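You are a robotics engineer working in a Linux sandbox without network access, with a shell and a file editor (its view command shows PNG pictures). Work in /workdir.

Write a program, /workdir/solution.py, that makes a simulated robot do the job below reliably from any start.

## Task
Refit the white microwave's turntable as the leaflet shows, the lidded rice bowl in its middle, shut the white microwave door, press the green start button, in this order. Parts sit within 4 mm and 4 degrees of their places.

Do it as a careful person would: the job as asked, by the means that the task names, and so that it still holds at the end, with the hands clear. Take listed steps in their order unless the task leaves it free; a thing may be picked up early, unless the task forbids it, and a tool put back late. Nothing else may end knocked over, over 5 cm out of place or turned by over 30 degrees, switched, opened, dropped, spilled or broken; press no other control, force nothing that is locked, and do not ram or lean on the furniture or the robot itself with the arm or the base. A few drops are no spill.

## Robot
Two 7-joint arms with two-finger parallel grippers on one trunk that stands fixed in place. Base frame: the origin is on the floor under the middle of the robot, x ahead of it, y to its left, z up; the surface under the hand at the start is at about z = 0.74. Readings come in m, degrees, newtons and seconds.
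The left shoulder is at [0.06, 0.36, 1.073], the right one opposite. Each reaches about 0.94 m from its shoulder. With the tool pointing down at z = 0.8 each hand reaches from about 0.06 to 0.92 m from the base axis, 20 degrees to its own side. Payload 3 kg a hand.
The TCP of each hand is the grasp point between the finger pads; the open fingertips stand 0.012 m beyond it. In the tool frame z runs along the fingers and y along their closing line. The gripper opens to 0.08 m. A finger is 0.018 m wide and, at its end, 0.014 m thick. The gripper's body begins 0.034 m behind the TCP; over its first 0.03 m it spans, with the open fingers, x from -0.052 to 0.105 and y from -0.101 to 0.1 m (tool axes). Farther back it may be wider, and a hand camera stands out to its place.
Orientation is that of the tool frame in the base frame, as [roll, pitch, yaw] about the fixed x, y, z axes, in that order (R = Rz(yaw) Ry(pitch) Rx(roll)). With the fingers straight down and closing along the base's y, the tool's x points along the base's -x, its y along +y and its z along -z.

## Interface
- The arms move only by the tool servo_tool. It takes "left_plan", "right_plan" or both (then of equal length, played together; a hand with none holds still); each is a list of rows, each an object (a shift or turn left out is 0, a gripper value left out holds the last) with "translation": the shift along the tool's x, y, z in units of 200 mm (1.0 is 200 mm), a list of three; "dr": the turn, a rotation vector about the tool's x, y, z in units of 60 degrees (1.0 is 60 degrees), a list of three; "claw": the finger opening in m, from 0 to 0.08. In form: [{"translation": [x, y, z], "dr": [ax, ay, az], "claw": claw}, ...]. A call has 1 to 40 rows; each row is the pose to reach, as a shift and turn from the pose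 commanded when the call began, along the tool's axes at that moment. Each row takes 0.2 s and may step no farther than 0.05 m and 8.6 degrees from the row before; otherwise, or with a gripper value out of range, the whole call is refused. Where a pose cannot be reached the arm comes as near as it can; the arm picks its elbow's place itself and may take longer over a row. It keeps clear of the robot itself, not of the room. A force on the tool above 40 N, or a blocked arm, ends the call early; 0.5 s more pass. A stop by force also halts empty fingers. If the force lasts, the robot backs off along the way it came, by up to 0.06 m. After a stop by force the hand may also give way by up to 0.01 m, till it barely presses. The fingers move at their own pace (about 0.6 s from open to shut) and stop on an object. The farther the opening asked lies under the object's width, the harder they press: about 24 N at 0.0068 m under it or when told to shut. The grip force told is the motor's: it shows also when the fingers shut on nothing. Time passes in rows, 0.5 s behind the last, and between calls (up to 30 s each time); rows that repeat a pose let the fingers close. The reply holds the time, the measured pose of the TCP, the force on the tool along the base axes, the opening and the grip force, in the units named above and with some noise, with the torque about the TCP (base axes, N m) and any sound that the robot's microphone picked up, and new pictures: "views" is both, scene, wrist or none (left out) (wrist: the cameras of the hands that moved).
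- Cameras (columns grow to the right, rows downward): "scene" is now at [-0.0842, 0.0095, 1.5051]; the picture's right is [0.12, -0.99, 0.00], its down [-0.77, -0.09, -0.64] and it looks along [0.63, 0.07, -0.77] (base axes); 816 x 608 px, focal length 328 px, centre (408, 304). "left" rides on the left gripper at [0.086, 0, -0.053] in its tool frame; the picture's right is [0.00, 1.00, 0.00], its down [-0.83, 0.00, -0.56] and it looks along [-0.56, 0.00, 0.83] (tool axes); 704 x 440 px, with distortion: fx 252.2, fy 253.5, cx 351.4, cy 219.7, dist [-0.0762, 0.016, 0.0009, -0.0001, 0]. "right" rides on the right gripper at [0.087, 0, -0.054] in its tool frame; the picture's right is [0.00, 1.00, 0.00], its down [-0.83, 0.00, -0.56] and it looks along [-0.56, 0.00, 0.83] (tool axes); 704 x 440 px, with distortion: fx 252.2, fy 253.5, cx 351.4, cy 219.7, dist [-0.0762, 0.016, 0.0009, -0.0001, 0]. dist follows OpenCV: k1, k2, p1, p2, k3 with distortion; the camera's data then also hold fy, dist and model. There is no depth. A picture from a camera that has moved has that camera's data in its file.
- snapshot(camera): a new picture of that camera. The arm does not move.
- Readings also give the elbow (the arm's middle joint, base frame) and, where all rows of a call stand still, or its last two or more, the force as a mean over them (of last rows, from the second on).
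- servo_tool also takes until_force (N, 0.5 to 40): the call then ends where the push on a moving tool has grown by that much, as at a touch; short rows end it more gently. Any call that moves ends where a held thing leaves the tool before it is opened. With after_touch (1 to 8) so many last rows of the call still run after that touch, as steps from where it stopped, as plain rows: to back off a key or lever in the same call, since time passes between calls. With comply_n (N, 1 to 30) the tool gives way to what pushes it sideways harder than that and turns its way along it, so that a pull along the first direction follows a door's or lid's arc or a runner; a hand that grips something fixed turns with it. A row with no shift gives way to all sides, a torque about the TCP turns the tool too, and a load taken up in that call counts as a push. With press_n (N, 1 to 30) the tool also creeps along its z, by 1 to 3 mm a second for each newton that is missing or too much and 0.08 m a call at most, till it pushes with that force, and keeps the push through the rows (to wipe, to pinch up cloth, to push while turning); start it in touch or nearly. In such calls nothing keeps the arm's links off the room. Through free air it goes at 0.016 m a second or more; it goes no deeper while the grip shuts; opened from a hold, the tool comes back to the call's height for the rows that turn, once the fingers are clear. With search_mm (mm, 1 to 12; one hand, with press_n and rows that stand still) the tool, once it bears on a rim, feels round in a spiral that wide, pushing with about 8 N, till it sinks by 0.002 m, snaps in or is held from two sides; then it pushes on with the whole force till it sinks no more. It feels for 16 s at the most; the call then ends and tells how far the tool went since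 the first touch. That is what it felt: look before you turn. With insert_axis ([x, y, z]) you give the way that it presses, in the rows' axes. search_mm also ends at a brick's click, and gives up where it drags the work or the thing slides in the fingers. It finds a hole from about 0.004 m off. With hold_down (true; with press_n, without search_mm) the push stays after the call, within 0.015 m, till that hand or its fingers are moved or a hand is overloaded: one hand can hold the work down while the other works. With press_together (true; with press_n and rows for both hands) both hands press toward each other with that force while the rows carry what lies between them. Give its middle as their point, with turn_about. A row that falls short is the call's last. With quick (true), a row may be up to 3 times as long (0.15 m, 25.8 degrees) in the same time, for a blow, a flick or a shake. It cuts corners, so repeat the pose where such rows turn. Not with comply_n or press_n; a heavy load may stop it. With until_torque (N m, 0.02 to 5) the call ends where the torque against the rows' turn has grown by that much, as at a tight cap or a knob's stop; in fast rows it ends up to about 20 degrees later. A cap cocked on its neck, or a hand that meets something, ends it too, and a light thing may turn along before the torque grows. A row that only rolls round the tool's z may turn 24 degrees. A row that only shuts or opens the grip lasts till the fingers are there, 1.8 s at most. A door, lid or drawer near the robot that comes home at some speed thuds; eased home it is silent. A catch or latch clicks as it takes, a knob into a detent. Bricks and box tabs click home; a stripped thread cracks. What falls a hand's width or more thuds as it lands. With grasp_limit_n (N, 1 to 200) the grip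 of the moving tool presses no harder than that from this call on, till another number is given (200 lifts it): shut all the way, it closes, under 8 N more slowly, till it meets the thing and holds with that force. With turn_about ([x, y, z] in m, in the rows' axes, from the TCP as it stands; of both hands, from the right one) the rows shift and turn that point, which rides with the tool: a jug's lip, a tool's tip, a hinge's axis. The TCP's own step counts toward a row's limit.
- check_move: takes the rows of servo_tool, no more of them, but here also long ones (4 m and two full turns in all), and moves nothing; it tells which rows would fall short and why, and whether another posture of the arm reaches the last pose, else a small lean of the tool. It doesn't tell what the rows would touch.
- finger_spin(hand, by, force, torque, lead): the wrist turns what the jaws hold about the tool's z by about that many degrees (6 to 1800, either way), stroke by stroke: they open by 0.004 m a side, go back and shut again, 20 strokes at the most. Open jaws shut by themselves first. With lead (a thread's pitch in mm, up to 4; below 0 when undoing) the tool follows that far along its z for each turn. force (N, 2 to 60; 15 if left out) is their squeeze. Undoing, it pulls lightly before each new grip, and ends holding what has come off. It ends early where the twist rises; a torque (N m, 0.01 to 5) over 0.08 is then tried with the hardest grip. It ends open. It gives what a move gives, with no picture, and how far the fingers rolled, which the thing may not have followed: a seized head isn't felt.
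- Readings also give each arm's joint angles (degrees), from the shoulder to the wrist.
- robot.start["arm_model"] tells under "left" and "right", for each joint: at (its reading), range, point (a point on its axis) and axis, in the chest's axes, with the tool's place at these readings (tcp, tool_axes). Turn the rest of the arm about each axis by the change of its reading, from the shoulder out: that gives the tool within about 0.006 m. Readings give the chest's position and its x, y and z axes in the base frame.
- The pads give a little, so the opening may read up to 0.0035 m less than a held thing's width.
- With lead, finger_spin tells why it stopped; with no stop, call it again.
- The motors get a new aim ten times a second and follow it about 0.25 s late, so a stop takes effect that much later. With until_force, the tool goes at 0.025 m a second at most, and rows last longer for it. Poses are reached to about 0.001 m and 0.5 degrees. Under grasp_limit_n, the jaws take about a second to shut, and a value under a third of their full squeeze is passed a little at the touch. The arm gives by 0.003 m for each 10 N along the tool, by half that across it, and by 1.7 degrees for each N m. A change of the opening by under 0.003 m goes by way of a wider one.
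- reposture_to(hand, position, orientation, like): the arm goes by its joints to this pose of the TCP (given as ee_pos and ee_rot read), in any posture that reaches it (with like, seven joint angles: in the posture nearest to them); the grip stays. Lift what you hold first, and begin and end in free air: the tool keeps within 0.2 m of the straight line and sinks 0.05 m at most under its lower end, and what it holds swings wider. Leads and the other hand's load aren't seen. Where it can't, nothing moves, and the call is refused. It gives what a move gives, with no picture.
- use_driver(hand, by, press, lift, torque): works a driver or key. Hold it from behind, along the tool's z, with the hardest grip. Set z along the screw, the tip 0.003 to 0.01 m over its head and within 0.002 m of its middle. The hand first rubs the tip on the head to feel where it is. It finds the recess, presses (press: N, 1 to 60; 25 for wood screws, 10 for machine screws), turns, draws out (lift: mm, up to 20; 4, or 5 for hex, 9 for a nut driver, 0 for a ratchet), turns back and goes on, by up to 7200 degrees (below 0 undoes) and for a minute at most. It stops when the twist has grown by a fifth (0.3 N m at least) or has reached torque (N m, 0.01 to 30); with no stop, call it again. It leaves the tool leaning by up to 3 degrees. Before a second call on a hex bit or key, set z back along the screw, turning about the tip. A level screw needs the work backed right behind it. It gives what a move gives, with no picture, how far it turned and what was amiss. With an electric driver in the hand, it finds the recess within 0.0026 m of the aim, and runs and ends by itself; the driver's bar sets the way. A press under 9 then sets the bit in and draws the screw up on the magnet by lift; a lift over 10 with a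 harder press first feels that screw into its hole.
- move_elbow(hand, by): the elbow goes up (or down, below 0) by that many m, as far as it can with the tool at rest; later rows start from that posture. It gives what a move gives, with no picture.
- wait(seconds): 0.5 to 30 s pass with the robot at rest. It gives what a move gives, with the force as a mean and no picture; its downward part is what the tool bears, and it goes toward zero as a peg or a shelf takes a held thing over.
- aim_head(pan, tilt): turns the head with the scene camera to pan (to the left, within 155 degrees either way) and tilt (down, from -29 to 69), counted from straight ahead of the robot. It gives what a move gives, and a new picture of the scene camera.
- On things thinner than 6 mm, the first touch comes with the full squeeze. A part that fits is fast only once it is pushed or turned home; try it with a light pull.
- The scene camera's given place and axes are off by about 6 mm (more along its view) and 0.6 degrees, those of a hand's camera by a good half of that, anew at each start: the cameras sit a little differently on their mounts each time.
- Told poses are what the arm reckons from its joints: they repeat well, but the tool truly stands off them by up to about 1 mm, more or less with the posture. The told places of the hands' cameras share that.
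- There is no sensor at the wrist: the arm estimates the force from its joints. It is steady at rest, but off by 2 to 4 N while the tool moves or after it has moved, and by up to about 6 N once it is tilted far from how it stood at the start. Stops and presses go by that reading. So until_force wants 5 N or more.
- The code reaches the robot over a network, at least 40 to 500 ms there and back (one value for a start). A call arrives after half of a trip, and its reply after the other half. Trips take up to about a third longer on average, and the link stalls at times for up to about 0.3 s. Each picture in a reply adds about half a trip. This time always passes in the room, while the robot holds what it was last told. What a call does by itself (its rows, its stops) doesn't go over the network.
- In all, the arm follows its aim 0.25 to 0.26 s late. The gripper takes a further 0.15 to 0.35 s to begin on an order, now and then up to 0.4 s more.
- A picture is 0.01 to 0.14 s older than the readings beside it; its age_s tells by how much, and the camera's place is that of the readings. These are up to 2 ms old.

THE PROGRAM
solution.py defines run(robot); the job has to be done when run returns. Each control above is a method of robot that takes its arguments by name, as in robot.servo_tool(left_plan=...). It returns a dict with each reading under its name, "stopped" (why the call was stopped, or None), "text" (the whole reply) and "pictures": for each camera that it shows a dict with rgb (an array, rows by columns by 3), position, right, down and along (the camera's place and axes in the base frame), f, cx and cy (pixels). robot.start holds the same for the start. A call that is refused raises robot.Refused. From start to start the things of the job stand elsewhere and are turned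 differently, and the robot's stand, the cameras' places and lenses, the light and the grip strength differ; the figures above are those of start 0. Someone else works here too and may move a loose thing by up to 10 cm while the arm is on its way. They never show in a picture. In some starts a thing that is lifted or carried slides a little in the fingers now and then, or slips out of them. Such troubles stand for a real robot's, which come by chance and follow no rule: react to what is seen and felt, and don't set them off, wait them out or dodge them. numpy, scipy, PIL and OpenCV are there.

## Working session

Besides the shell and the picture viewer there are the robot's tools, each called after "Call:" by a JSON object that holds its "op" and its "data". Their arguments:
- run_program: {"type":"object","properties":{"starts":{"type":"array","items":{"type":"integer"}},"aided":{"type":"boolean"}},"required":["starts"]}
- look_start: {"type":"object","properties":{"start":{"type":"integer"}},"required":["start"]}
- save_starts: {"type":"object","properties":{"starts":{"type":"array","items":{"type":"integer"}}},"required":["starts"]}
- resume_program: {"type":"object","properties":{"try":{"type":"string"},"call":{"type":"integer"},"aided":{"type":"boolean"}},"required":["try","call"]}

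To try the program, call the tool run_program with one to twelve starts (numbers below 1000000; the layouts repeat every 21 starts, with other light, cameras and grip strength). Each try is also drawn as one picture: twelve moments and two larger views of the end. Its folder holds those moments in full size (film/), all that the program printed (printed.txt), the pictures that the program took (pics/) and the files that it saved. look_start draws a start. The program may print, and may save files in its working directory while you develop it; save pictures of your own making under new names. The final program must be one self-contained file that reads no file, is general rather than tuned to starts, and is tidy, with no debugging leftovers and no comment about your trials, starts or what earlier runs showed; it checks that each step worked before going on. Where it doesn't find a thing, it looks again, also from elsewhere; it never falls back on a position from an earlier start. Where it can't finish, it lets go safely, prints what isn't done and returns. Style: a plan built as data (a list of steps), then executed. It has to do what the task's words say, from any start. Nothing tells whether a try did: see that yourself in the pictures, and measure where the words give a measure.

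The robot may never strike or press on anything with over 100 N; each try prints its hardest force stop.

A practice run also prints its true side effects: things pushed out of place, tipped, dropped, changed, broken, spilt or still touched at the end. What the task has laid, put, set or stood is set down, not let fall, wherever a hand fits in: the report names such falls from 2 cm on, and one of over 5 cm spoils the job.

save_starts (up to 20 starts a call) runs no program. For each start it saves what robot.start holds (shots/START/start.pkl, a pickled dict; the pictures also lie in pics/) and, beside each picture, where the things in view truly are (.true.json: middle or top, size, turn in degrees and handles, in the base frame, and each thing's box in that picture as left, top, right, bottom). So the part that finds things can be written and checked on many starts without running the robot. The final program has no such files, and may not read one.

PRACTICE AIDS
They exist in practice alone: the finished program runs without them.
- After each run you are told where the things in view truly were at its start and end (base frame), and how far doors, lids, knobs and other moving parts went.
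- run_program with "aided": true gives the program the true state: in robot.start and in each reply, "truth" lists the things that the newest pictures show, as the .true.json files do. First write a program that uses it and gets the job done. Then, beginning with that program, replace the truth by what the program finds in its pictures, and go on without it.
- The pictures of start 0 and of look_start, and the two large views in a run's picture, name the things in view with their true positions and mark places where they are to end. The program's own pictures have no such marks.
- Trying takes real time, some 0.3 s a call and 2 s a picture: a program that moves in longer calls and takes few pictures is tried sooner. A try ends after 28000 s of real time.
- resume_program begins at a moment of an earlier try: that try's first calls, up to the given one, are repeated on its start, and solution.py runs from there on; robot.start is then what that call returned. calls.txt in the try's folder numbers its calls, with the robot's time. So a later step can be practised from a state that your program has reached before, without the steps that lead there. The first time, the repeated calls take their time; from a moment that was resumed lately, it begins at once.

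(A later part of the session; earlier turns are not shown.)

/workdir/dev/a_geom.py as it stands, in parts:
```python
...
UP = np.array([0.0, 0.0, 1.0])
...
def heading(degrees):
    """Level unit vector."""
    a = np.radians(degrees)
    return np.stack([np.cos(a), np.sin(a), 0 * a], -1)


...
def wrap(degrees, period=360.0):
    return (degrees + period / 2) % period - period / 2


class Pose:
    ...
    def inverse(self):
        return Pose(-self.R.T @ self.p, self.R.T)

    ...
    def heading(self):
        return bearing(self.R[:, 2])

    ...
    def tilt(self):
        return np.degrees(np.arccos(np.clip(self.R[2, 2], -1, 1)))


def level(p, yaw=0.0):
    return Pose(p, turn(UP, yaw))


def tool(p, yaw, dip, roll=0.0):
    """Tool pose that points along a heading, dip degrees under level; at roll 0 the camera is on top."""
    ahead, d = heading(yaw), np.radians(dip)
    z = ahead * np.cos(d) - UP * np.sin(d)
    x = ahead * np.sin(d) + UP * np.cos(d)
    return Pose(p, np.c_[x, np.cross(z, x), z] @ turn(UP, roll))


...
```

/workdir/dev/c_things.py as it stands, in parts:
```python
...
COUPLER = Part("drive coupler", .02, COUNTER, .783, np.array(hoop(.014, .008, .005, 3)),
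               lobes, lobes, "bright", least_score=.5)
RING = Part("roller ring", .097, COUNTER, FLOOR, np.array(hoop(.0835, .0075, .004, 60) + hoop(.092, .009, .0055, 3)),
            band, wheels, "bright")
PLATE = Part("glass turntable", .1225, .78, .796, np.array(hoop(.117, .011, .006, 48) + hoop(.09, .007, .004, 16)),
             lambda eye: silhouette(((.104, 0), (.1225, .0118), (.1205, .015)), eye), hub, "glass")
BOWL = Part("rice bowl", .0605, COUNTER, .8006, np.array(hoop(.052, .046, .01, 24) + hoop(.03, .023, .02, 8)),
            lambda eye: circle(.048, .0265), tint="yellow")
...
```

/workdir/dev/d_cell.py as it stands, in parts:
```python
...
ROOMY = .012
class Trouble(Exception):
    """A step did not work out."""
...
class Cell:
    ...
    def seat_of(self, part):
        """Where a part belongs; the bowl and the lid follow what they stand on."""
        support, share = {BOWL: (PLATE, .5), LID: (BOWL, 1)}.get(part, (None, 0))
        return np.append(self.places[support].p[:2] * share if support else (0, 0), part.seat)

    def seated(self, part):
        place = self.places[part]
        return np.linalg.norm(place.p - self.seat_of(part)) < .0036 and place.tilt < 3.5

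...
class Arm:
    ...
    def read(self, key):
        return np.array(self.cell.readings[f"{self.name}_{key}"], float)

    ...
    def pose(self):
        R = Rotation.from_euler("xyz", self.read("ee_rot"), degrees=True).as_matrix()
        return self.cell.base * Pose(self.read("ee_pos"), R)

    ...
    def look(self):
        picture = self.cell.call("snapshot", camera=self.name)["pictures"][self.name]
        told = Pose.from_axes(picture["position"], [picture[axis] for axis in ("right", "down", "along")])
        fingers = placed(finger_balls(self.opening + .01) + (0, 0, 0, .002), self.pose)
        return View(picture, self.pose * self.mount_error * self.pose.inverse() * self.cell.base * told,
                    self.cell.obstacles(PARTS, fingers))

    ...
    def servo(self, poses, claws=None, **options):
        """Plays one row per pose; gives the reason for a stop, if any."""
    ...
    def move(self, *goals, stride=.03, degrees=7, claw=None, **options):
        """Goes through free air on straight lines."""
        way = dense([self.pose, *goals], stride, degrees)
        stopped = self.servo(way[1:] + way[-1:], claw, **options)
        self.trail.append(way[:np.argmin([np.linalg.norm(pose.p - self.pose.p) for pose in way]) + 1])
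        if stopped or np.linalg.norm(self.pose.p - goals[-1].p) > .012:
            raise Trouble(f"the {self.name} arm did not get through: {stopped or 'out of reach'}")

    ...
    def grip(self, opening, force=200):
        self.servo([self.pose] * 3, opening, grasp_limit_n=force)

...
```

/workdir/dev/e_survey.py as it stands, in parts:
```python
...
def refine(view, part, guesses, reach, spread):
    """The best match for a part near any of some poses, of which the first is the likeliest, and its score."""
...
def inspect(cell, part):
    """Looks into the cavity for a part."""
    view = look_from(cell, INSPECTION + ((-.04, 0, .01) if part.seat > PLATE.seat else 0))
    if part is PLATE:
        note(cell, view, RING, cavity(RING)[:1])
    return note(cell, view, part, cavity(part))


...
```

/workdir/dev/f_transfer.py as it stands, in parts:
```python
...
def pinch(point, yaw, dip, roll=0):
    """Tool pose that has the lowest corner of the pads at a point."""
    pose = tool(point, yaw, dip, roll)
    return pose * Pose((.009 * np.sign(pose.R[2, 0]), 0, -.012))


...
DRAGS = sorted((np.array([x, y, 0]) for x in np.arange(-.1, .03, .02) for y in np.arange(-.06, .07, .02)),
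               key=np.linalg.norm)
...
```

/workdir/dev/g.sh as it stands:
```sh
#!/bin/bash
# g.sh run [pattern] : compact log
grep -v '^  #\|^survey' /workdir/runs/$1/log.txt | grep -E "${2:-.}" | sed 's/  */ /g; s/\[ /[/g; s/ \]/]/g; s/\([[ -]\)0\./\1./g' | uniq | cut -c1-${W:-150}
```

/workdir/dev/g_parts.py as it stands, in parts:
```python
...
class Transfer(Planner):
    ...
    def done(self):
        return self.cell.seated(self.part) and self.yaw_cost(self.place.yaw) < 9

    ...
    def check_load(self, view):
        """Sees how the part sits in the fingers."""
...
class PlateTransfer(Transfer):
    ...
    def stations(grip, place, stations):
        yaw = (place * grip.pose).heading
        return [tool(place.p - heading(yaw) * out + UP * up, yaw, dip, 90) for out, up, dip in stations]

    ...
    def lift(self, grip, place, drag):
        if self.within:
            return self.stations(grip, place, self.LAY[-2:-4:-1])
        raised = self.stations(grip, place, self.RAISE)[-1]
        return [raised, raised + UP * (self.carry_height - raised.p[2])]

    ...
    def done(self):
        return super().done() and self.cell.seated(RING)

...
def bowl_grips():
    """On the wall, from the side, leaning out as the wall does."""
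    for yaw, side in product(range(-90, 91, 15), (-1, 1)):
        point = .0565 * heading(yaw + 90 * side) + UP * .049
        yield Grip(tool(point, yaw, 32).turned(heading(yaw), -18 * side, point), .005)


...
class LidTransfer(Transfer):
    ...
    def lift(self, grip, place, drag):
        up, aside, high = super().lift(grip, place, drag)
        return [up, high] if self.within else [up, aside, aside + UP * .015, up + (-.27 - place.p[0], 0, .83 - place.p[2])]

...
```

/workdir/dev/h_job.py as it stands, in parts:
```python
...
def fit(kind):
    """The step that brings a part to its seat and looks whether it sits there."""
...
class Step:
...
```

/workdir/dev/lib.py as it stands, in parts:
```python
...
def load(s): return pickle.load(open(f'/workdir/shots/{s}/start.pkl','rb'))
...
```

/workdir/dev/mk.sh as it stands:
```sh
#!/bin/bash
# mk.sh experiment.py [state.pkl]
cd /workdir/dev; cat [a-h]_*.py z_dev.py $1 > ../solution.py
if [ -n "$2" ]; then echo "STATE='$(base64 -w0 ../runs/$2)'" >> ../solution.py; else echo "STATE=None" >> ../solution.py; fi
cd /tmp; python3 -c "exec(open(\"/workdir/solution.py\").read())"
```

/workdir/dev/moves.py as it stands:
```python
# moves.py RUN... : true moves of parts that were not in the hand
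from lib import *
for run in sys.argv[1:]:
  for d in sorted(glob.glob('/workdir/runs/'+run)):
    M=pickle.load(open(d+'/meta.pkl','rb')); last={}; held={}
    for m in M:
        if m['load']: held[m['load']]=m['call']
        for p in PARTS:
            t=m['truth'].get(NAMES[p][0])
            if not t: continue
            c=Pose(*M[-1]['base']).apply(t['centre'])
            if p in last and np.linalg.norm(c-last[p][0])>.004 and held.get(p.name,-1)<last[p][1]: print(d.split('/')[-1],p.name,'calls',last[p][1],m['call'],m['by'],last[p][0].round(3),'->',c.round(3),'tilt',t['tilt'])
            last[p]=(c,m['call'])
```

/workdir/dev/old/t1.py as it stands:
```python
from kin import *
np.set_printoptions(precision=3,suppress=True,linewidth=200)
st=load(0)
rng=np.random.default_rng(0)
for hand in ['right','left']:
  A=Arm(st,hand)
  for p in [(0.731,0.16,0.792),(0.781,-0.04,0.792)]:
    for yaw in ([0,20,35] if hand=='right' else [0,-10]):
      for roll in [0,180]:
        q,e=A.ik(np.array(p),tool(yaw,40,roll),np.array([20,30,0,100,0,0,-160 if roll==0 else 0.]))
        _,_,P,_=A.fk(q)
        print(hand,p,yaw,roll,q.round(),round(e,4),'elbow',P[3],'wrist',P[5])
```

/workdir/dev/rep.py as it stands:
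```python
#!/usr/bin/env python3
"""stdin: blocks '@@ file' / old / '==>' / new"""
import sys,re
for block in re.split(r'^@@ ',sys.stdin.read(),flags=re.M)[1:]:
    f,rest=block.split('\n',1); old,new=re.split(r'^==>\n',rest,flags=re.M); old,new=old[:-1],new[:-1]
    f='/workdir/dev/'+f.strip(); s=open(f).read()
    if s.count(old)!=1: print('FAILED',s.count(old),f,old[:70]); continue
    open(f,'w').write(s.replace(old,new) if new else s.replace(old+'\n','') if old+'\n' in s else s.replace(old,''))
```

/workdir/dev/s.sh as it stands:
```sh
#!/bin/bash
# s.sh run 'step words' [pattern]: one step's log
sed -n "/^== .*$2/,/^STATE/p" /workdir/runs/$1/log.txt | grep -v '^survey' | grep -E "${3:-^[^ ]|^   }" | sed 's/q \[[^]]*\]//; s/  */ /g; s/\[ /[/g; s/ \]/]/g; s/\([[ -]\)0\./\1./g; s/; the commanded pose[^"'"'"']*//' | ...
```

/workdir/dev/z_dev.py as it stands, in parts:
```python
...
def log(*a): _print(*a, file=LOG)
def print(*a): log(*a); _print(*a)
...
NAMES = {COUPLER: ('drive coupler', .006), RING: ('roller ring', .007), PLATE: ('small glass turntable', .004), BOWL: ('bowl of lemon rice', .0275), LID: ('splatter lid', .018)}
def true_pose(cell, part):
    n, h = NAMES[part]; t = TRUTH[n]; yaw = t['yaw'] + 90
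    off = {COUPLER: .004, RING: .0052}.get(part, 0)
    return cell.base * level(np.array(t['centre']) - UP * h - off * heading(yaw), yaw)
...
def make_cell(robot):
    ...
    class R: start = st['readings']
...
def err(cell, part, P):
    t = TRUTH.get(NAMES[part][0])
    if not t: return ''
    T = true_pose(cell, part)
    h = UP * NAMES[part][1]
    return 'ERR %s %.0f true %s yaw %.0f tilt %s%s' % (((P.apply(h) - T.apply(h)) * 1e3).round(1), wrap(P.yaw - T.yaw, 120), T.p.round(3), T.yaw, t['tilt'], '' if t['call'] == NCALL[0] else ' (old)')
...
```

View /tmp/a.png

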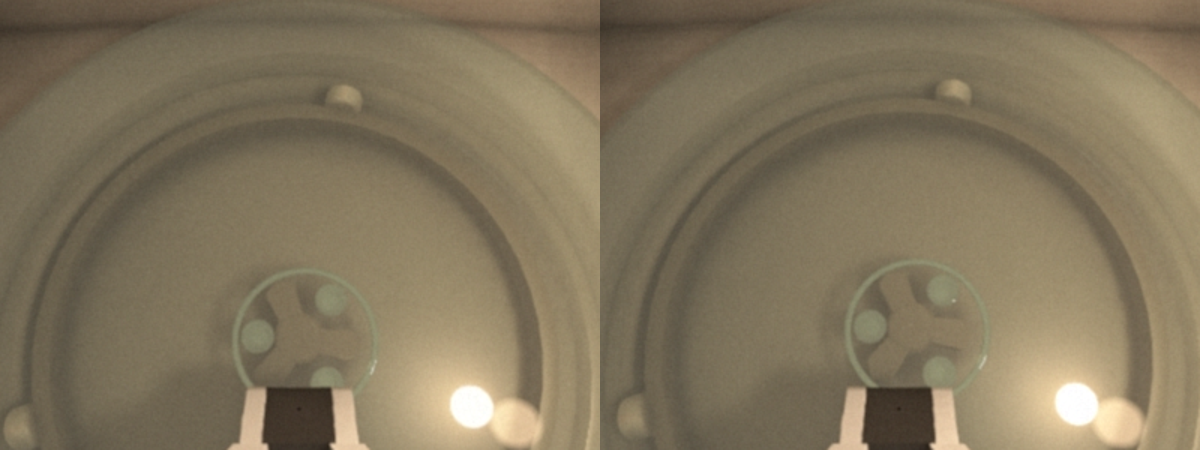

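```bash
cd /workdir/dev; cat > x_nudge.py <<'E'
def sh(cell,a,tag):
    a.look(); o=true_pose(cell,COUPLER).p
    log(tag,'tcp',(a.pose.p*1e3).round(1),'F',a.read('wrist_force').round(1),*[(n,((true_pose(cell,p).p-o)*1e3).round(1)[:2].tolist(),TRUTH[NAMES[p][0]]['tilt'],round(true_pose(cell,p).yaw)) for n,p in (('R',RING),('P',PLATE))])
def run(robot):
    cell=make_cell(robot); cell.readings.update(robot.start); a=cell.right
    cell.places[PLATE]=level((0,0,.796))
    a.grip(0)
    for x,depth,shift in ((-.06,2,(4,0)),(-.06,2,(-2,3)),(-.06,4,(0,-3)),(-.06,4,(-3,0)),(-.095,8,(6,-2)),(-.06,3,(-3,2)),(-.095,8,(0,-3)),(-.06,3,(0,3)),(-.095,8,(-3,0)),(-.06,3,(3,0)),(-.095,6,(0,3)),(-.095,6,(3,-3))):
        P=pinch((x,0,.8006),0,42); s=np.append(shift,0)/1e3; d=UP*-depth/1e3
        a.move(P+UP*.005,stride=.01)
        a.move(P+d,P+d,P+d+s,P+d+s,P+UP*.005+s,stride=.002); sh(cell,a,'%s %s %s'%(x,depth,shift))
E
./mk.sh x_nudge.py 040_start7/state_2.pkl
```

```text
(no output)
```

Call:
{"op": "resume_program", "data": {"try": "040_start7", "call": 148, "aided": true}}

```text
start 7: the program ran to its end; ended at 389 s after 37 calls; force stops 0; side effects: none; picture: runs/042_start7/film.png
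truly, at the start (base frame, m): roller ring middle [0.533, 0.115, 0.747], turned -82.0 degrees; small glass turntable middle [0.61, -0.381, 0.784], turned -90.0 degrees; bowl of lemon rice middle [0.442, -0.074, 0.767], turned -90.0 degrees; splatter lid middle [0.506, -0.207, 0.758], turned -90.0 degrees; drive coupler middle [0.59, 0.02, 0.746], turned -82.0 degrees; white microwave door middle [0.402, 0.215, 0.89], turned to 90.0 degrees (shut 0.0, open 90.0); green start button middle [0.566, -0.185, 0.812], slid to -0.0 (shut 0.0, open 0.003); white microwave time dial middle [0.559, -0.163, 0.89], turned to 0.0 degrees (shut 0.0, open 300.0); turntable leaflet middle [0.725, -0.004, 1.153], turned -89.0 degrees; red stop button middle [0.566, -0.141, 0.812], slid to -0.0 (shut 0.0, open 0.003); drying stand middle [0.61, -0.381, 0.76], turned -90.0 degrees
truly, at the end (base frame, m): roller ring middle [0.739, 0.059, 0.789], turned -101.0 degrees; small glass turntable middle [0.732, 0.059, 0.8], turned -63.0 degrees; bowl of lemon rice middle [0.442, -0.074, 0.767], turned -90.0 degrees; splatter lid middle [0.506, -0.207, 0.758], turned -90.0 degrees; drive coupler middle [0.734, 0.062, 0.789], turned -65.0 degrees; white microwave door middle [0.402, 0.215, 0.89], turned to 90.0 degrees (shut 0.0, open 90.0); green start button middle [0.566, -0.185, 0.812], slid to -0.0 (shut 0.0, open 0.003); red stop button middle [0.566, -0.141, 0.812], slid to -0.0 (shut 0.0, open 0.003); white microwave time dial middle [0.559, -0.163, 0.89], turned to 0.0 degrees (shut 0.0, open 300.0); turntable leaflet middle [0.725, -0.004, 1.153], turned -89.0 degrees; drying stand middle [0.608, -0.38, 0.76], turned -91.0 degrees
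truly, parts that move: white microwave door turns from 0 (shut) to 90 (open) degrees: 90 at the start, 90 to 90 on the way, 90 at the end; green start button slides from 0 (shut) to 3 (open) mm: -0 at the start, -0 to -0 on the way, -0 at the end; white microwave time dial turns from 0 (shut) to 300 (open) degrees: 0 at the start, 0 to 0 on the way, 0 at the end; red stop button slides from 0 (shut) to 3 (open) mm: -0 at the start, -0 to -0 on the way, -0 at the end
```

```bash
cd /workdir/dev; W=200 ./g.sh 042_start7
```

```text
-.06 2 (4, 0) tcp [-59.1 .3 819.8] F [1.6 -1.4 -2.2] ('R', [-6.4, 2.6], 0, -12) ('P', [-1.3, -.5], 0, 25)
-.06 2 (-2, 3) tcp [-64.9 3.1 819.8] F [1.9 -2. -4.3] ('R', [-5.4, 2.6], 0, -12) ('P', [-2.3, .5], 0, 24)
-.06 4 (0, -3) tcp [-62.9 -2.9 819.8] F [1.5 -1.5 -3.3] ('R', [-5.4, 2.6], 0, -12) ('P', [-2.3, -1.5], 0, 24)
-.06 4 (-3, 0) tcp [-65.7 . 820.4] F [.8 -1.1 -3.4] ('R', [-5.5, 1.8], 0, -12) ('P', [-3.4, -2.3], 0, 24)
-.095 8 (6, -2) tcp [-92. -2. 819.6] F [2.4 -1.7 -4.3] ('R', [.5, .8], 0, -12) ('P', [2.6, -3.3], 0, 25)
-.06 3 (-3, 2) tcp [-66.5 2. 820.9] F [3.2 -.9 -4.1] ('R', [.5, .8], 0, -12) ('P', [2.6, -3.3], 0, 25)
-.095 8 (0, -3) tcp [-98.4 -2.9 819.9] F [1.4 -.9 -3.4] ('R', [.5, .8], 0, -12) ('P', [1.6, -3.3], 0, 26)
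-.06 3 (0, 3) tcp [-63. 3.1 820.6] F [.9 -2.5 -4.9] ('R', [.5, .8], 0, -12) ('P', [1.6, -3.3], 0, 26)
-.095 8 (-3, 0) tcp [-101.2 .1 820.2] F [2.2 -1.3 -3.7] ('R', [.5, .8], 0, -12) ('P', [-.4, -2.3], 0, 26)
-.06 3 (3, 0) tcp [-59.9 .9 820.] F [1.3 -1.6 -4.4] ('R', [.5, .8], 0, -12) ('P', [-.4, -2.3], 0, 26)
-.095 6 (0, 3) tcp [-98.1 3.3 820.3] F [2. -1.8 -3.7] ('R', [1.5, .8], 0, -12) ('P', [-.4, -.3], 0, 26)
-.095 6 (3, -3) tcp [-95. -2.3 819.9] F [.9 -2.1 -3.6] ('R', [3.5, -.3], 0, -11) ('P', [1.6, -1.3], 0, 27)
```

```bash
cd /workdir/dev; cat > rp.py <<'E'
import pickle,glob,sys,numpy as np
def P(t,off):
    y=np.radians(t['yaw']+90); return np.array(t['centre'][:2])-off*np.array([np.cos(y),np.sin(y)])
for d in sorted(sum((glob.glob('/workdir/runs/'+g) for g in sys.argv[1:]),[])):
    try: M=pickle.load(open(d+'/meta.pkl','rb'))
    except Exception: continue
    T={}; out=[]; last=None; S=None
    for m in M:
        T.update(m['truth'])
        if 'white microwave door' in T: S=np.array(T['white microwave door']['pivot'][:2])+(.161,-.168)
        p,r=T.get('small glass turntable'),T.get('roller ring')
        if S is None or not p or not r or np.linalg.norm(P(r,0)-S)>.03: continue
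        s='R%d,%d'%tuple(np.round((P(r,.0052)-S)*1e3))
        if np.linalg.norm(P(p,0)-S)<.04: s+=' P%d,%d/%d'%(*np.round((P(p,0)-S)*1e3),p['tilt'])
        elif m['load']=='roller ring': continue
        if s!=last: out.append(s)
        last=s; yaw=(r['yaw']+150)%120-60
    if out: print(d.split('/')[-1],'yaw%d'%yaw,' | '.join(out[:int(__import__('os').environ.get('N',8))]))
E
python3 rp.py '03[4-9]*' '040*'
```

```text
034_start3 yaw-11 R-1,2 | R-1,2 P-8,0/10 | R3,2 P-14,0/3 | R3,2 P2,1/3 | R3,1 P1,-1/3 | R2,2 P0,0/3 | R0,1 P1,0/0
035_start3 yaw-11 R0,1 P1,0/0
036_start3 yaw-10 R0,1 P1,0/0 | R0,1 P0,0/0
037_start0 yaw-9 R-2,0 | R-2,0 P-12,-2/15 | R3,0 P-15,0/2 | R3,0 P1,-1/2 | R3,0 P1,-2/2 | R2,0 P1,-2/2 | R2,0 P1,0/0
037_start1 yaw-22 R-3,0 | R-3,0 P-11,-1/12 | R3,0 P-18,-6/2 | R3,0 P-1,-1/2 | R3,0 P1,1/2 | R3,0 P1,0/1 | R3,0 P-2,-4/2 | R3,0 P-2,-3/1
038_start1 yaw-25 R-2,0 | R2,-2 P-17,1/8 | R1,-2 P3,0/7 | R-3,-4 P-2,-6/7 | R-5,-2 P-3,-6/2 | R-5,-2 P-3,-6/1 | R-5,-2 P3,0/3 | R-5,-1 P1,0/3
038_start12 yaw-11 R0,-3 | R3,-4 P-17,-3/8 | R2,-4 P2,-4/7 | R-3,-3 P-2,-3/7 | R-4,-2 P-1,-3/2 | R-4,-2 P-1,-2/0
038_start2 yaw-21 R-3,0 | R2,-2 P-19,1/8 | R2,-2 P3,-2/7 | R-4,-1 P-3,-2/7 | R-6,0 P-3,0/3 | R-6,0 P-4,-1/0
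038_start5 yaw-1 R1,-2 | R5,-2 P-22,0/9 | R5,-1 P2,-2/7 | R1,-1 P-2,-2/8 | R-1,-1 P-2,-2/3 | R-1,-1 P0,-2/0 | R-1,-1 P0,-1/0
039_start15 yaw-11 R1,2 | R3,2 P-15,2/8 | R3,2 P2,0/7 | R2,2 P3,0/2 | R1,2 P3,0/2 | R0,2 P1,0/0 | R1,2 P2,1/0
039_start7 yaw0 R3,2 | R3,1
040_start11 yaw-24 R-1,-1 | R2,-2 P-21,1/9 | R5,5 P0,-1/8 | R2,5 P-2,0/3 | R2,5 P0,0/3 | R2,5 P3,-1/3 | R2,4 P3,-1/3 | R-2,4 P0,-1/0
040_start14 yaw-11 R0,-1 | R3,-1 P-15,2/8 | R3,-1 P2,-3/7 | R2,-1 P2,-3/2 | R2,-1 P2,-3/3 | R1,-1 P2,-2/3 | R1,-1 P0,0/0
040_start17 yaw-10 R0,-1 | R3,-2 P-15,1/8 | R3,-2 P3,0/7 | R0,-1 P2,1/3 | R0,-1 P2,1/2 | R0,-2 P1,0/0 | R0,-2 P2,0/0
040_start18 yaw-11 R-1,-2 | R3,-4 P-16,-2/7 | R2,-4 P1,-2/7 | R1,-4 P1,-2/2 | R1,-4 P0,-2/0 | R1,-4 P3,-1/0 | R1,-4 P3,-2/0 | R1,-4 P4,-2/0
040_start20 yaw11 R0,1 | R5,3 P-17,1/8 | R4,3 P2,0/7 | R2,3 P2,0/2 | R2,3 P2,-1/2 | R1,3 P1,-2/0
040_start4 yaw-13 R-2,-1 | R3,-2 P-22,-1/9 | R3,2 P1,-1/8 | R1,3 P-2,0/3 | R0,2 P-3,-2/3 | R-2,2 P-4,-1/0 | R-2,2 P-2,-1/0 | R-2,1 P-2,-1/0
040_start7 yaw-12 R-1,1 | R3,0 P-19,1/9 | R3,3 P3,0/8 | R0,4 P0,0/3 | R-7,2 P-3,-1/0 | R-7,2 P3,-1/0 | R-7,2 P3,-2/0 | R-7,2 P4,-2/0
```

```bash
cd /workdir/dev; for s in 11 14 17 18 20 4 7; do echo "= $s" $(./g.sh 040_start$s '^STATE 0' | cut -d'(' -f3); ./s.sh 040_start$s 'roller ring' '^trip|^load|ref|^inspect' | tail -5 | grep -v '^confirm'; done
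```

```text
= 11 [-.9, .9, .2]), np.float64
trip left h68 d42 w .006 drag [. -.02] to [. . .782] -20 cost 13.8 3s
load [-.0026 .0015 .0001] tilt 2.0 .54 ERR [-2.7 -.5 -.9] -1 true [-.262 .045 .804] yaw -1 tilt 1
load [.0004 -.0004 .0014] tilt .5 .5 ERR [-2.1 .8 .8] 1 true [.002 .001 .798] yaw -20 tilt 1
 ref [-.0036 .0016 .783] .77
inspect roller ring [-.0005 -.0006 .782] -20 .54 ERR [1.2 -.4 -.2] 1 true [-.002 -. .782] yaw -21 tilt 0
= 14 [-1.3, .8, -.]), np.float64
load [-.0012 -.0046 .0001] tilt 3.1 .54 ERR [2.4 -.9 -.3] 3 true [-.237 .033 .803] yaw -4 tilt 1
load [-.0035 -.0007 .0014] tilt .9 .59 ERR [-1.4 -2.2 .9] 0 true [-.002 .004 .797] yaw -12 tilt 1
 ref [-.004 -.0008 .783] .76
inspect roller ring [-.0026 .0055 .782] -10 .5 ERR [-1.3 5.8 .] 1 true [-.001 -. .782] yaw -11 tilt 0
inspect roller ring [.0004 -.0007 .782] -10 .58 ERR [1.8 -.5 .] 1 true [-.001 -. .782] yaw -11 tilt 0
= 17 [-2.1, 1.5, -.]), np.float64
trip right h60 d42 w .006 drag [. -.02] to [. . .782] -10 cost 6.9 2s
load [-.0011 -.0017 .0011] tilt .6 .58 ERR [2.1 .4 .9] 1 true [-.26 .031 .803] yaw 8 tilt 0
load [-.0002 -.0001 .0002] tilt .6 .64 ERR [1.7 -.4 1.3] 0 true [-.001 .002 .797] yaw -10 tilt 0
 ref [-.0006 -.0002 .783] .73
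inspect roller ring [.0004 -.0009 .782] -10 .62 ERR [2.6 -1.3 .] -0 true [-.002 . .782] yaw -10 tilt 0
= 18 [-1.4, 3.6, -.1]), np.float64
trip right h68 d42 w .006 drag [. -.04] to [. . .782] -10 cost 9.2 3s
load [.001 .0006 .0012] tilt 1.2 .54 ERR [2.6 -1.1 .9] -1 true [-.233 .028 .803] yaw 9 tilt 1
load [.0003 -. .0003] tilt 1.1 .56 ERR [2.1 -2.4 1.2] 0 true [-.003 .003 .797] yaw -10 tilt 1
 ref [.0009 . .783] .72
inspect roller ring [-.0001 -.001 .782] -11 .61 ERR [2.4 -2.6 .1] -0 true [-.002 .002 .782] yaw -11 tilt 0
= 20 [-. , -.7, -.1]), np.float64
trip right h-68 d42 w .006 drag [. .] to [. . .782] 10 cost 4.5 2s
load [.0008 .0004 -.0031] tilt 2.3 .59 ERR [-.6 -1.4 -1.7] 0 true [-.34 -.121 .802] yaw -137 tilt 1
load [-.0015 .0003 .0016] tilt 1.4 .65 ERR [-.9 -.6 .5] -0 true [-.001 .001 .8] yaw -110 tilt 1
 ref [-.0005 -. .783] .74
inspect roller ring [-.0011 .0006 .782] 11 .64 ERR [-.7 .5 .1] -0 true [-. . .782] yaw -109 tilt 0
= 4 [-.6, .5, .]), np.float64
trip right h66 d42 w .006 drag [. -.02] to [. . .782] -10 cost 7.6 2s
load [.0004 -. .0011] tilt 1.0 .61 ERR [.5 . .2] 0 true [-.234 .031 .804] yaw 6 tilt 1
load [.0016 .0009 -.0005] tilt 2.6 .55 ERR [.6 -.7 .5] 0 true [. .002 .796] yaw -9 tilt 2
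 ref [-.0002 -.0007 .783] .8
inspect roller ring [-.0013 -.0005 .782] -9 .63 ERR [1.4 .1 -.] 0 true [-.003 -.001 .782] yaw -10 tilt 0
= 7 [-1.4, .1, -.1]), np.float64
load [-.0034 -.0027 -.0008] tilt .2 .6 ERR [-1.6 -.3 -.7] -0 true [-.253 .027 .802] yaw 7 tilt 0
load [-.0004 -.0005 -.0031] tilt 2.0 .61 ERR [-2.2 -1.2 .5] -0 true [.003 .002 .795] yaw -10 tilt 1
 ref [-.0047 . .783] .73
inspect roller ring [-.005 .0068 .782] -10 .55 ERR [-2.5 5.9 .1] -0 true [-.002 .001 .782] yaw -10 tilt 0
inspect roller ring [-.0006 .0011 .782] -10 .63 ERR [1.9 .1 .1] -0 true [-.002 .001 .782] yaw -10 tilt 0
```

```bash
cd /workdir/dev
python3 rep.py <<'E'
@@ g_parts.py
    part, hands, drags, carry_height, slide = PLATE, ("right",), DRAGS[:1], .915, .003
==>
    part, hands, drags, carry_height, slide, may_swing = PLATE, ("right",), DRAGS[:1], .915, .003, False
@@ g_parts.py
    SLIP_UNDER = ((.16, .03, 35), (.135, .0168, 35), (.101, .0168, 35))
==>
    SLIP_UNDER = ((.16, .03, 35), (.135, .0168, 35), (.112, .0168, 35))
@@ g_parts.py
        return super().done() and self.cell.seated(RING)
==>
        """It is down over the coupler, where it has some play, and the ring has come off the back of its track."""
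        off = np.abs(self.place.p - self.cell.seat_of(PLATE))
        return (off < (.0065, .0065, .003)).all() and self.place.tilt < 3.5 and self.cell.places[RING].p[0] < .0038
@@ g_parts.py
            return self.pivot(self.lift(grip, place, drag), 7)
==>
            return self.pivot(self.LAY[:-4:-1], 7)
@@ g_parts.py
            self.pivot(self.stations(self.grip, goal + (-.014, 0, 0), self.LAY[:-2]), 7)

    def shift(self, goal):
        """Slides the plate, which rests on its far side, to a place."""
        arm = self.arm
        arm.move(arm.pose + (goal.p - (arm.pose * arm.hold).p) * (1, 1, 0), stride=.002)
        self.check_load(view := arm.look())
        return view

    def pivot(self, way, tilt):
        """Lowers the plate's near side till this tilt is left."""
        arm = self.arm
        arm.move(*way, stride=.003, degrees=2)
        yaw = self.grip.pose.heading
        arm.hold = tool(self.grip.pose.p, yaw, arm.pose.dip - tilt, 90).inverse()
        self.check_load(arm.look())

    def seat(self, goal):
        """The plate slides over the coupler and is let down.

        That pushes the ring to the back of its track; if it stays there, a stroke to and fro draws it forward again.
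        """
        arm = self.arm
        self.shift(goal + (-.001, 0, 0))
        tilted, *rest = self.stations(self.grip, goal, self.LAY[-3:])
        self.pivot([pose + (arm.pose.p - tilted.p) * (1, 1, 0) for pose in rest], 2)
        for aside in ((0, 0, 0), (3, 0, 0), (0, 3, 0), (0, -3, 0), (-3, 0, 0)):
            plate = arm.pose * arm.hold
            if plate.p[2] - .095 * plate.R[0, 2] < PLATE.seat + .003:
                break
            self.shift(goal + np.array(aside) / 1000)
        ring, score = refine(self.shift(goal), RING, [self.cell.places[RING]], .006, (.003, .003, 0, 0, 0, 3))
        log('ringfit', ring.p, round(float(score), 2), err(self.cell, RING, ring))
        if ring.p[0] > .002:
            self.shift(goal + (min(ring.p[0] - .001, .003), 0, 0))
            self.shift(goal)
==>
            self.pivot(self.LAY[:1], 11)
            self.shift(goal + (-.013, 0, 0))
            self.pivot(self.LAY[:-2], 7)

    def shift(self, goal):
        """Slides the plate, which rests on its far side, to a place."""
        arm = self.arm
        arm.move(arm.pose + (goal.p - (arm.pose * arm.hold).p) * (1, 1, 0), stride=.002)

    def pivot(self, stations, tilt):
        """Takes the plate's near side from one station through others, to about this tilt."""
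        arm, before = self.arm, self.arm.pose * self.arm.hold
        first, *rest = self.stations(self.grip, level(UP * PLATE.seat, arm.pose.heading - self.grip.pose.heading), stations)
        if rest:
            arm.move(*(pose + (arm.pose.p - first.p) * (1, 1, 0) for pose in rest), stride=.003, degrees=2)
        plate = arm.pose * tool(self.grip.pose.p, self.grip.pose.heading, arm.pose.dip - tilt, 90).inverse()
        arm.hold = arm.pose.inverse() * (plate + (before.p - plate.p) * (1, 1, 0))
        self.check_load(arm.look())

    def seat(self, goal):
        """The landing has pushed the ring to the back; the plate goes as far, and draws it forward as it is let down."""
        arm = self.arm
        self.shift(goal + (.001, 0, 0))
        self.check_load(arm.look())
        self.pivot(self.LAY[-3:], 2)
        for aside in ((0, 0, 0), (3, 0, 0), (0, 3, 0), (0, -3, 0), (-3, 0, 0)):
            plate = arm.pose * arm.hold
            self.shift(goal + np.array(aside) / 1000)
            if plate.p[2] - .095 * plate.R[0, 2] < PLATE.seat + .003:
                break
            self.check_load(arm.look())
        self.check_load(arm.look()) if TRUTH else 0
@@ g_parts.py
        upward = arm.pose.R[:, 1] * np.sign(arm.pose.R[2, 1])
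        widths = np.array([.004, .008, .008])
        arm.servo([arm.pose + upward * width / 2 for width in widths], arm.opening + widths)
==>
        widths = np.array([.004, .008, .008])
        arm.servo([arm.pose + UP * .4 * width for width in widths], arm.opening + widths)
@@ g_parts.py
    part, grips, carry_height, hover = BOWL, list(bowl_grips()), .819, .006
==>
    part, grips, carry_height, hover, may_swing = BOWL, list(bowl_grips()), .819, .006, False
@@ g_parts.py
    def seat_shift(self, view):
        coupler, score = refine(view, COUPLER, [self.cell.places[COUPLER]], .005, (.003, .003, 0, 0, 0, 2))
        log('   ref', coupler.p, round(float(score), 2))
        return coupler.p * (1, 1, 0) * (score > .4)
==>
    def seat_shift(self, view):
        """It goes by the coupler, and allows for the plate's pushing it toward the far wheel."""
        coupler, score = refine(view, COUPLER, [self.cell.places[COUPLER]], .005, (.003, .003, 0, 0, 0, 2))
        log('   ref', coupler.p, round(float(score), 2))
        far_wheel = heading(wrap((self.arm.pose * self.arm.hold).yaw, 120))
        return coupler.p * (1, 1, 0) * (score > .4) - far_wheel * (0, .004, 0)
@@ h_job.py
def roomiest(cell, ways):
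    """Takes an arm, its fingers shut, to the beginning of the first way that it has room for."""
    for enough in (ROOMY, 0):
        for way, arm in product(ways, cell.arms[::-1]):
==>
def roomiest(cell, ways):
    """Takes an arm, its fingers shut, to the beginning of the first way that it has room for."""
    for enough in (ROOMY, 0):
        for way, arm in product(ways, cell.arms[::-1]):
@@ h_job.py
def shut_door(cell, attempt):
==>
def centre_turntable(cell, attempt):
    """The fingertips tip the plate's near side down and slide it; toward the back the ring goes along."""
    if not inspect(cell, PLATE):
        raise Trouble("the glass turntable was not seen")
    ring, plate = cell.places[RING].p[:2], cell.places[PLATE].p[:2]
    if np.linalg.norm([ring, plate], axis=1).max() < min(.0026 + .0004 * attempt, .004):
        return True
    together = (ring + (min(ring[0], plate[0]), plate[1])) / 2
    off = np.append(together if together[0] < -.0012 else plate, 0)
    spot = pinch((-.095, 0, BOWL.seat), 0, 42)
    arm, (above, down) = roomiest(cell, [[spot + UP * .025, spot + UP * -.007]])
    shift = -off - .0008 * off / np.linalg.norm(off)
    log('nudge', shift)
    arm.move(spot + UP * .004, stride=.01)
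    arm.move(down, down, down + shift, down + shift, spot + (shift + UP * .005), stride=.002)
    arm.move(above)
    return False


def shut_door(cell, attempt):
@@ h_job.py
    Step("stand the rice bowl in its middle", fit(BowlTransfer), 6),
==>
    Step("centre the turntable and its ring", centre_turntable, 8),
    Step("stand the rice bowl in its middle", fit(BowlTransfer), 6),
E
./s.sh 040_start8 coupler '^[^ ]|^   |stopped' | grep -v perched | cut -c1-190 | head -60; python3 moves.py '040_start8'
```

```text
== put the drive coupler on the shaft
trip NONE [-.163 -.143 .74] -54 tilt 0
trip right h6 d58 w .0086 drag [-.02 .] to [-.34 -.16 .74] -20 cost 8.5 8s
confirm [.0009 -.0014 .] .72 ERR [.9 1.8 .4] 4 true [-.3 -.135 .74] yaw -4 tilt 0
confirm [. .0002 .] .72 ERR [.9 2. .4] 4 true [-.3 -.135 .74] yaw -4 tilt 0
load [.0055 .0027 .0047] tilt 6.0 .67 ERR [.6 1.8 -.1] 8 true [-.296 -.135 .825] yaw -8 tilt 5
load [.0002 -.0001 -.0004] tilt 6.7 .67 ERR [.3 1.8 .2] 8 true [-.341 -.005 .819] yaw -8 tilt 5
trip right h6 d58 w .0086 drag [-.02 .] to [-.34 -.2 .74] -20 cost 8.9 9s
confirm [.002 -.0006 .] .82 ERR [3.2 .9 -.1] 0 true [-.163 -.145 .74] yaw -53 tilt 0
confirm [.0021 .0007 .] .62 ERR [5.3 1.6 -.1] 1 true [-.163 -.145 .74] yaw -53 tilt 0
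load [.0041 .0008 -.0023] tilt 13.7 .16 ERR [-1.7 -.2 -3.2] 1 true [-.171 -.142 .804] yaw -51 tilt 1
put the drive coupler on the shaft: the drive coupler has slipped
trip left h-2 d58 w .0086 drag [-.02 .] to [-.34 -.28 .74] -20 cost 13.7 6s
confirm [-.0003 -.0009 .] .85 ERR [.9 1.1 -.1] 1 true [-.152 -.142 .74] yaw -51 tilt 0
confirm [.0013 .0008 .] .67 ERR [2.2 1.9 -.1] 5 true [-.152 -.142 .74] yaw -51 tilt 0
 #72 l serv t200 [-.1761 -.1444 .7732] h-3 d58 F [-5. -1.1 1.1] o0.0229 g0 {'stopped': "stopped in row 2 (left hand): the force on the tool changed by as much as was
put the drive coupler on the shaft: the fingers met something on their way to the drive coupler
trip right h-3 d58 w .0086 drag [-.02 .] to [-.34 -.24 .74] 0 cost 14.5 8s
trip right h-3 d58 w .0086 drag [-.02 .] to [-.34 -.16 .74] -20 cost 14.1 8s
confirm [.0024 -.001 .] .81 ERR [3.8 .8 -.1] 1 true [-.152 -.142 .74] yaw -51 tilt 0
 #92 r serv t259 [-.1762 -.1433 .7837] h-3 d58 F [1. -2.5 2.1] o0.0230 g0 {'stopped': 'stopped in row 4 (right hand): the force on the tool passed its limit at 40 N 
put the drive coupler on the shaft: the right arm did not get through: stopped in row 4 (right hand): the force on the tool passed its limit at 40 N (the readings ar
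trip left h-2 d58 w .0086 drag [-.02 .] to [-.34 -.28 .74] -20 cost 18.0 6s
confirm [-.0002 -.0003 .] .85 ERR [1.3 1.2 -.1] 1 true [-.152 -.142 .74] yaw -51 tilt 0
moved roller ring [-.1507 -.0317 .7443] ERR [62.7 -97.5 4.2] -13 true [-.213 .066 .74] yaw 23 tilt 0
put the drive coupler on the shaft: the roller ring has come into the way
trip right h-2 d58 w .0086 drag [-.02 .] to [-.34 -.24 .74] 0 cost 19.7 6s
trip right h-2 d58 w .0086 drag [-.02 .] to [-.34 -.24 .74] 0 cost 19.7 7s
confirm [.0019 -.0008 .] .78 ERR [3.4 .9 -.1] 1 true [-.152 -.142 .74] yaw -51 tilt 0
 #136 r serv t376 [-.176 -.143 .7788] h-2 d58 F [-1. -2.5 1.5] o0.0236 g0 {'stopped': 'stopped in row 4 (right hand): the force on the tool passed its limit at 40 N 
put the drive coupler on the shaft: the right arm did not get through: stopped in row 4 (right hand): the force on the tool passed its limit at 40 N (the readings ar
trip left h-2 d58 w .0086 drag [-.02 .] to [-.34 -.28 .74] -20 cost 20.7 6s
moved roller ring [-.2216 .058 .7445] ERR [-8.2 -7.8 4.4] -14 true [-.213 .066 .74] yaw 23 tilt 0
put the drive coupler on the shaft: the roller ring has come into the way
trip right h-2 d58 w .0086 drag [-.02 .] to [-.34 -.2 .74] -20 cost 23.1 7s
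confirm [.0017 -.0008 .] .82 ERR [3.2 .7 -.1] 1 true [-.152 -.142 .74] yaw -51 tilt 0
 #177 r serv t488 [-.1766 -.1437 .7815] h-2 d58 F [-3. -2.7 3.3] o0.0227 g1 {'stopped': 'stopped in row 4 (right hand): the force on the tool passed its limit at 40 
put the drive coupler on the shaft: the right arm did not get through: stopped in row 4 (right hand): the force on the tool passed its limit at 40 N (the readings ar
NOT DONE put the drive coupler on the shaft
```

```bash
cd /workdir/dev; cat lib.py; cat t14.py; cat t1.py; nproc
```

```text
import sys,os,json,glob,pickle,re
from PIL import Image
D='/workdir/dev/'
exec(''.join(open(f).read() for f in sorted(glob.glob(D+'[a-h]_*.py'))))
np.set_printoptions(precision=4,suppress=True,linewidth=200)
def load(s): return pickle.load(open(f'/workdir/shots/{s}/start.pkl','rb'))
def truth(s):
    o={}
    for f in glob.glob(f'/workdir/shots/{s%21}/pics/*.true.json'):
        for t in json.load(open(f))['things']: o[t['name']]=t
    return o
def shaft(s): return np.array(truth(s)['white microwave door']['pivot'])*[1,1,0]+[.161,-.168,0]
def pic(f):
    f=f.replace('.png',''); d=json.load(open(f+'.json')); d['rgb']=np.array(Image.open(f+'.png').convert('RGB')); return d
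def campose(d): return Pose.from_axes(d['position'],[d['right'],d['down'],d['along']])
def toolpose(st,h): return Pose(st[h+'_ee_pos'],Rotation.from_euler('xyz',st[h+'_ee_rot'],degrees=True).as_matrix())
def draw(view,items,zoom=3,pad=25,gamma=.8,size=None):
    pts=[view.project(p.apply(o)).mean(1) for o,p in items]
    H,W=view.rgb.shape[:2]
    lo=np.clip(pts[0].min(0)-pad,0,[W-20,H-20]).astype(int); hi=np.clip(pts[0].max(0)+pad,lo+20,[W,H]).astype(int)
    if size: zoom=min(size[0]/(hi-lo)[0],size[1]/(hi-lo)[1])
    im=view.rgb[lo[1]:hi[1],lo[0]:hi[0]]; im=(255*np.clip(im/np.percentile(im,99.8),0,1)**gamma).astype(np.uint8)
    im=cv2.resize(im,None,fx=zoom,fy=zoom,interpolation=cv2.INTER_CUBIC)
    for P,c in zip(pts,[(255,0,0),(0,255,0),(0,0,255),(255,0,255),(0,255,255),(255,255,0)]*3):
        for u in (P-lo+.5)*zoom-.5:
            if np.abs(u).max()<5000: cv2.circle(im,(int(round(u[0])),int(round(u[1]))),1,c,-1)
    return im
def ortho(view,o,a,b,na,nb,res):
    P=np.array(o)+np.arange(na)[None,:,None]*res*np.array(a)+np.arange(nb)[:,None,None]*res*np.array(b)
    return cv2.remap(view.rgb,view.project(P),None,cv2.INTER_CUBIC).clip(0,255).astype(np.uint8)
def sheet(ims,cols,out='/tmp/a.png',labels=None):
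    h=max(i.shape[0] for i in ims); w=max(i.shape[1] for i in ims)
    S=np.zeros((h*-(-len(ims)//cols),w*cols,3),np.uint8)
    for k,i in enumerate(ims):
        S[k//cols*h:k//cols*h+i.shape[0],k%cols*w:k%cols*w+i.shape[1]]=i
        if labels: cv2.putText(S,str(labels[k]),(k%cols*w+3,k//cols*h+13),0,.45,(255,255,0),1)
    Image.fromarray(S).save(out)
def views(run):
    run=glob.glob('/workdir/runs/'+run)[0]; M=pickle.load(open(run+'/meta.pkl','rb'))
    fs=[f for f in sorted(glob.glob(run+'/pics/*.png'),key=lambda f:int(os.path.basename(f).split('_')[0])) if not os.path.basename(f).startswith('000')][-len(M):]
    out=[]
    for m,f in zip(M,fs):
        assert m['hand'] in f
        d=pic(f); v=View(d,Pose(*m['camera']),scr(Pose(*m['tool']),m['opening'])); v.m=m; v.tool=Pose(*m['tool']); v.base=Pose(*m['base']); v.told=campose(d); v.call=m['call']; v.d=d; v.start=int(run.split('start')[-1].split('_')[0]); out.append(v)
    return out
NAMES={COUPLER:('drive coupler',.006),RING:('roller ring',.007),PLATE:('small glass turntable',.004),BOWL:('bowl of lemon rice',.0275),LID:('splatter lid',.018)}
def recal(run):
    """views in the true room frame, mounts fitted anew"""
    V=views(run); E={}
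    for v in V:
        h=v.m['hand']; T=v.base.inverse()*v.tool; v.camera=T.inverse()*v.told
        if h not in E:
            sp=(.012,.001); E[h]=search(v,pad_outline(v.m['opening']),Pose([0,0,0]),grid(x=sp,y=sp,z=sp),(.003,.003,.004,.4,.4,.4),blur=2.0,tries=2)[0].inverse()
        v.base=Pose(-shaft(v.start)); v.tool=v.base*T; v.camera=v.tool*E[h]*v.camera; v.screens=scr(v.tool,v.m['opening'])
    return V
def true_pose(v,part):
    n,h=NAMES[part]; t=v.m['truth'].get(n)
    if t is None: return None
    yaw=t['yaw']+90; off={COUPLER:.004,RING:.0052}.get(part,0)
    return v.base*level(np.array(t['centre'])-UP*h-off*heading(yaw),yaw)
def cached():
    out=[]
    for r,L in pickle.load(open('/tmp/A.pkl','rb')).items():
        for d,p,R,m,tp,tR,s in L:
            v=View(d,Pose(p,R),scr(Pose(tp,tR),m['opening'])); v.m=m; v.tool=Pose(tp,tR); v.start=s; v.base=Pose(-shaft(s)); v.call=m['call']; out.append(v)
    return out
def offline(s):
    class R: start=load(s%21)
    c=Cell(R); c.stand_at(Pose(-shaft(s))); T=truth(s)
    class V: m={'truth':T}; base=c.base
    for p in PARTS:
        P=true_pose(V,p)
        if P: c.places[p]=P
    for a in c.arms:
        c.readings[a.name+'_joint angles']=PARKED
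    return c
def hd(P):
    z=P.R[:,2]; return 'h%.0f d%.0f'%(np.degrees(np.arctan2(z[1],z[0])),np.degrees(np.arcsin(-z[2])))
def worst(ob,balls,way):
    way=dense(way,.012); B=carried(balls,np.array([k.p for k in way]),np.array([k.R for k in way]))
    g=ob.gap(B[:,:,None]); i,j=np.unravel_index(g.argmin(),g.shape); return '%.1fmm ball %s at %s'%(g.min()*1e3,balls[j].round(3),B[i,j,:3].round(3))
def armlimit(arm,way,ob):
    room,q=arm.plan(way,ob)
    if q is None: return 'no plan'
    Q=q[None]; g=(9,); sl=(99,)
    for k,P in enumerate(dense(way)):
        Q,_=arm.chain.approach(Q,P,3); L=arm.chain.links(Q)[0]; G=ob.gap(L[:,None]); S=np.minimum(Q[0]-arm.chain.low,arm.chain.high-Q[0])
        if G.min()<g[0]: g=(round(float(G.min()),3),int(G.argmin()),L[G.argmin(),:3].round(2),k)
        if S.min()<sl[0]: sl=(round(float(S.min()),1),'j%d'%(S.argmin()+1),k,Q[0].round())
    return room.round(3),g,sl,len(dense(way))
def scr(T,o): return Obstacles(np.concatenate([FURNITURE,OPEN_DOOR]),np.empty((0,4)),placed(finger_balls(o+.01)+(0,0,0,.002),T))
def deaths(arm,way,ob,n=6):
    Q=arm.chain.postures(way[-1]); W=dense(way[::-1]); out=[]
    for k,P in enumerate(W):
        if not len(Q): break
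        Q,m=arm.chain.approach(Q,P,2); L=arm.chain.links(Q); G=ob.gap(L[:,:,None]); S=np.minimum(Q-arm.chain.low,arm.chain.high-Q)
        dead=(G.min(1)<0)|(S.min(1)<-1)|(m>.01)
        for i in np.where(dead)[0]: out.append('   %d/%d %s q%s %s'%(k,len(W),P.p.round(2),Q[i].round().astype(int).tolist(),'link %d %s'%(G[i].argmin(),L[i,G[i].argmin(),:3].round(2)) if G[i].min()<0 else 'j%d'%(S[i].argmin()+1) if S[i].min()<-1 else 'miss'))
        Q=Q[~dead]
    print(arm.name,'alive',len(Q),'of',len(Q)+len(out)); print('\n'.join(out[-n:]))
from lib import *
kinds=[CouplerTransfer,RingTransfer,PlateTransfer,BowlTransfer,LidTransfer]
for k,(x,y,z,yaw) in eval(sys.argv[1]):
    c=offline(12); py=c.places[PLATE].yaw
    for p in PARTS[:k]: c.places[p]=level((0,0,p.seat),round(py+25,-1) if p is COUPLER else 0)
    c.places[PARTS[k]]=P=level((x,y,z),yaw); t=kinds[k](c); print(t.part.name,P.p,'fetches',[(round(float(f.cost),1),hd(P*f.grip.pose)) for f in t.fetches()[:3]])
    g=min(t.grips,key=lambda g:abs((P*g.pose).heading)+g.pose.dip); S=level(c.seat_of(t.part),yaw)
    for n,w,l in (('app',t.approach(g,P),0),('lift',t.lift(g,P,DRAGS[0]),1),('desc',t.descent(g,S),1)):
        small=np.concatenate([finger_balls(g.width), placed(t.part.balls, g.pose.inverse())]) if l else finger_balls(g.opening)
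        print('  ',n,hd(P*g.pose),worst(t.around,HAND_BALLS,w),'|',worst(t.around,small,w))
from lib import *
import time
kinds=[CouplerTransfer,RingTransfer,PlateTransfer,BowlTransfer,LidTransfer]
first,last=[int(k) for k in sys.argv[1].split('-')]
for s in (eval(sys.argv[2]) if len(sys.argv)>2 else range(21)):
    c=offline(s); py=c.places[PLATE].yaw; print('==',s)
    for p in PARTS[:first]: c.places[p]=level((0,0,p.seat),round(py+25,-1) if p is COUPLER else 0)
    for cls in kinds[first:last+1]:
        for k in range(4):
            t0=time.time(); t,T=next_trip(c,cls); P=t.place
            if T.arm is None: print(t.part.name,P.p[:2],round(P.yaw),'NONE'); c.places[t.part]=level((0,0,t.part.seat),round(py+25,-1)); break
            L=t.legs(T,P); way=sum(L,[]); print(' ',t.part.name[-4:],P.p[:2].round(3),round(P.yaw),T.arm.name[0],hd(way[2]),'u' if way[2].R[2,0]<0 else '','w',T.grip.width,'drag',T.drag[:2].round(2),'to',T.goal.p[:2].round(2),round(T.goal.yaw),hd(way[-3]),'cost %.1f'%T.cost,'room',[round(1e3*T.arm.plan(l,t.around)[0]) for l in L],'gap %.0f %.0f'%(1e3*t.around.gap_along(HAND_BALLS,way[:3]),1e3*t.around.gap_along(HAND_BALLS,dense(way[-5:]))),'%.0fs'%(time.time()-t0),flush=True)
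            c.places[t.part]=T.goal
            if inside(T.goal): break
2
```

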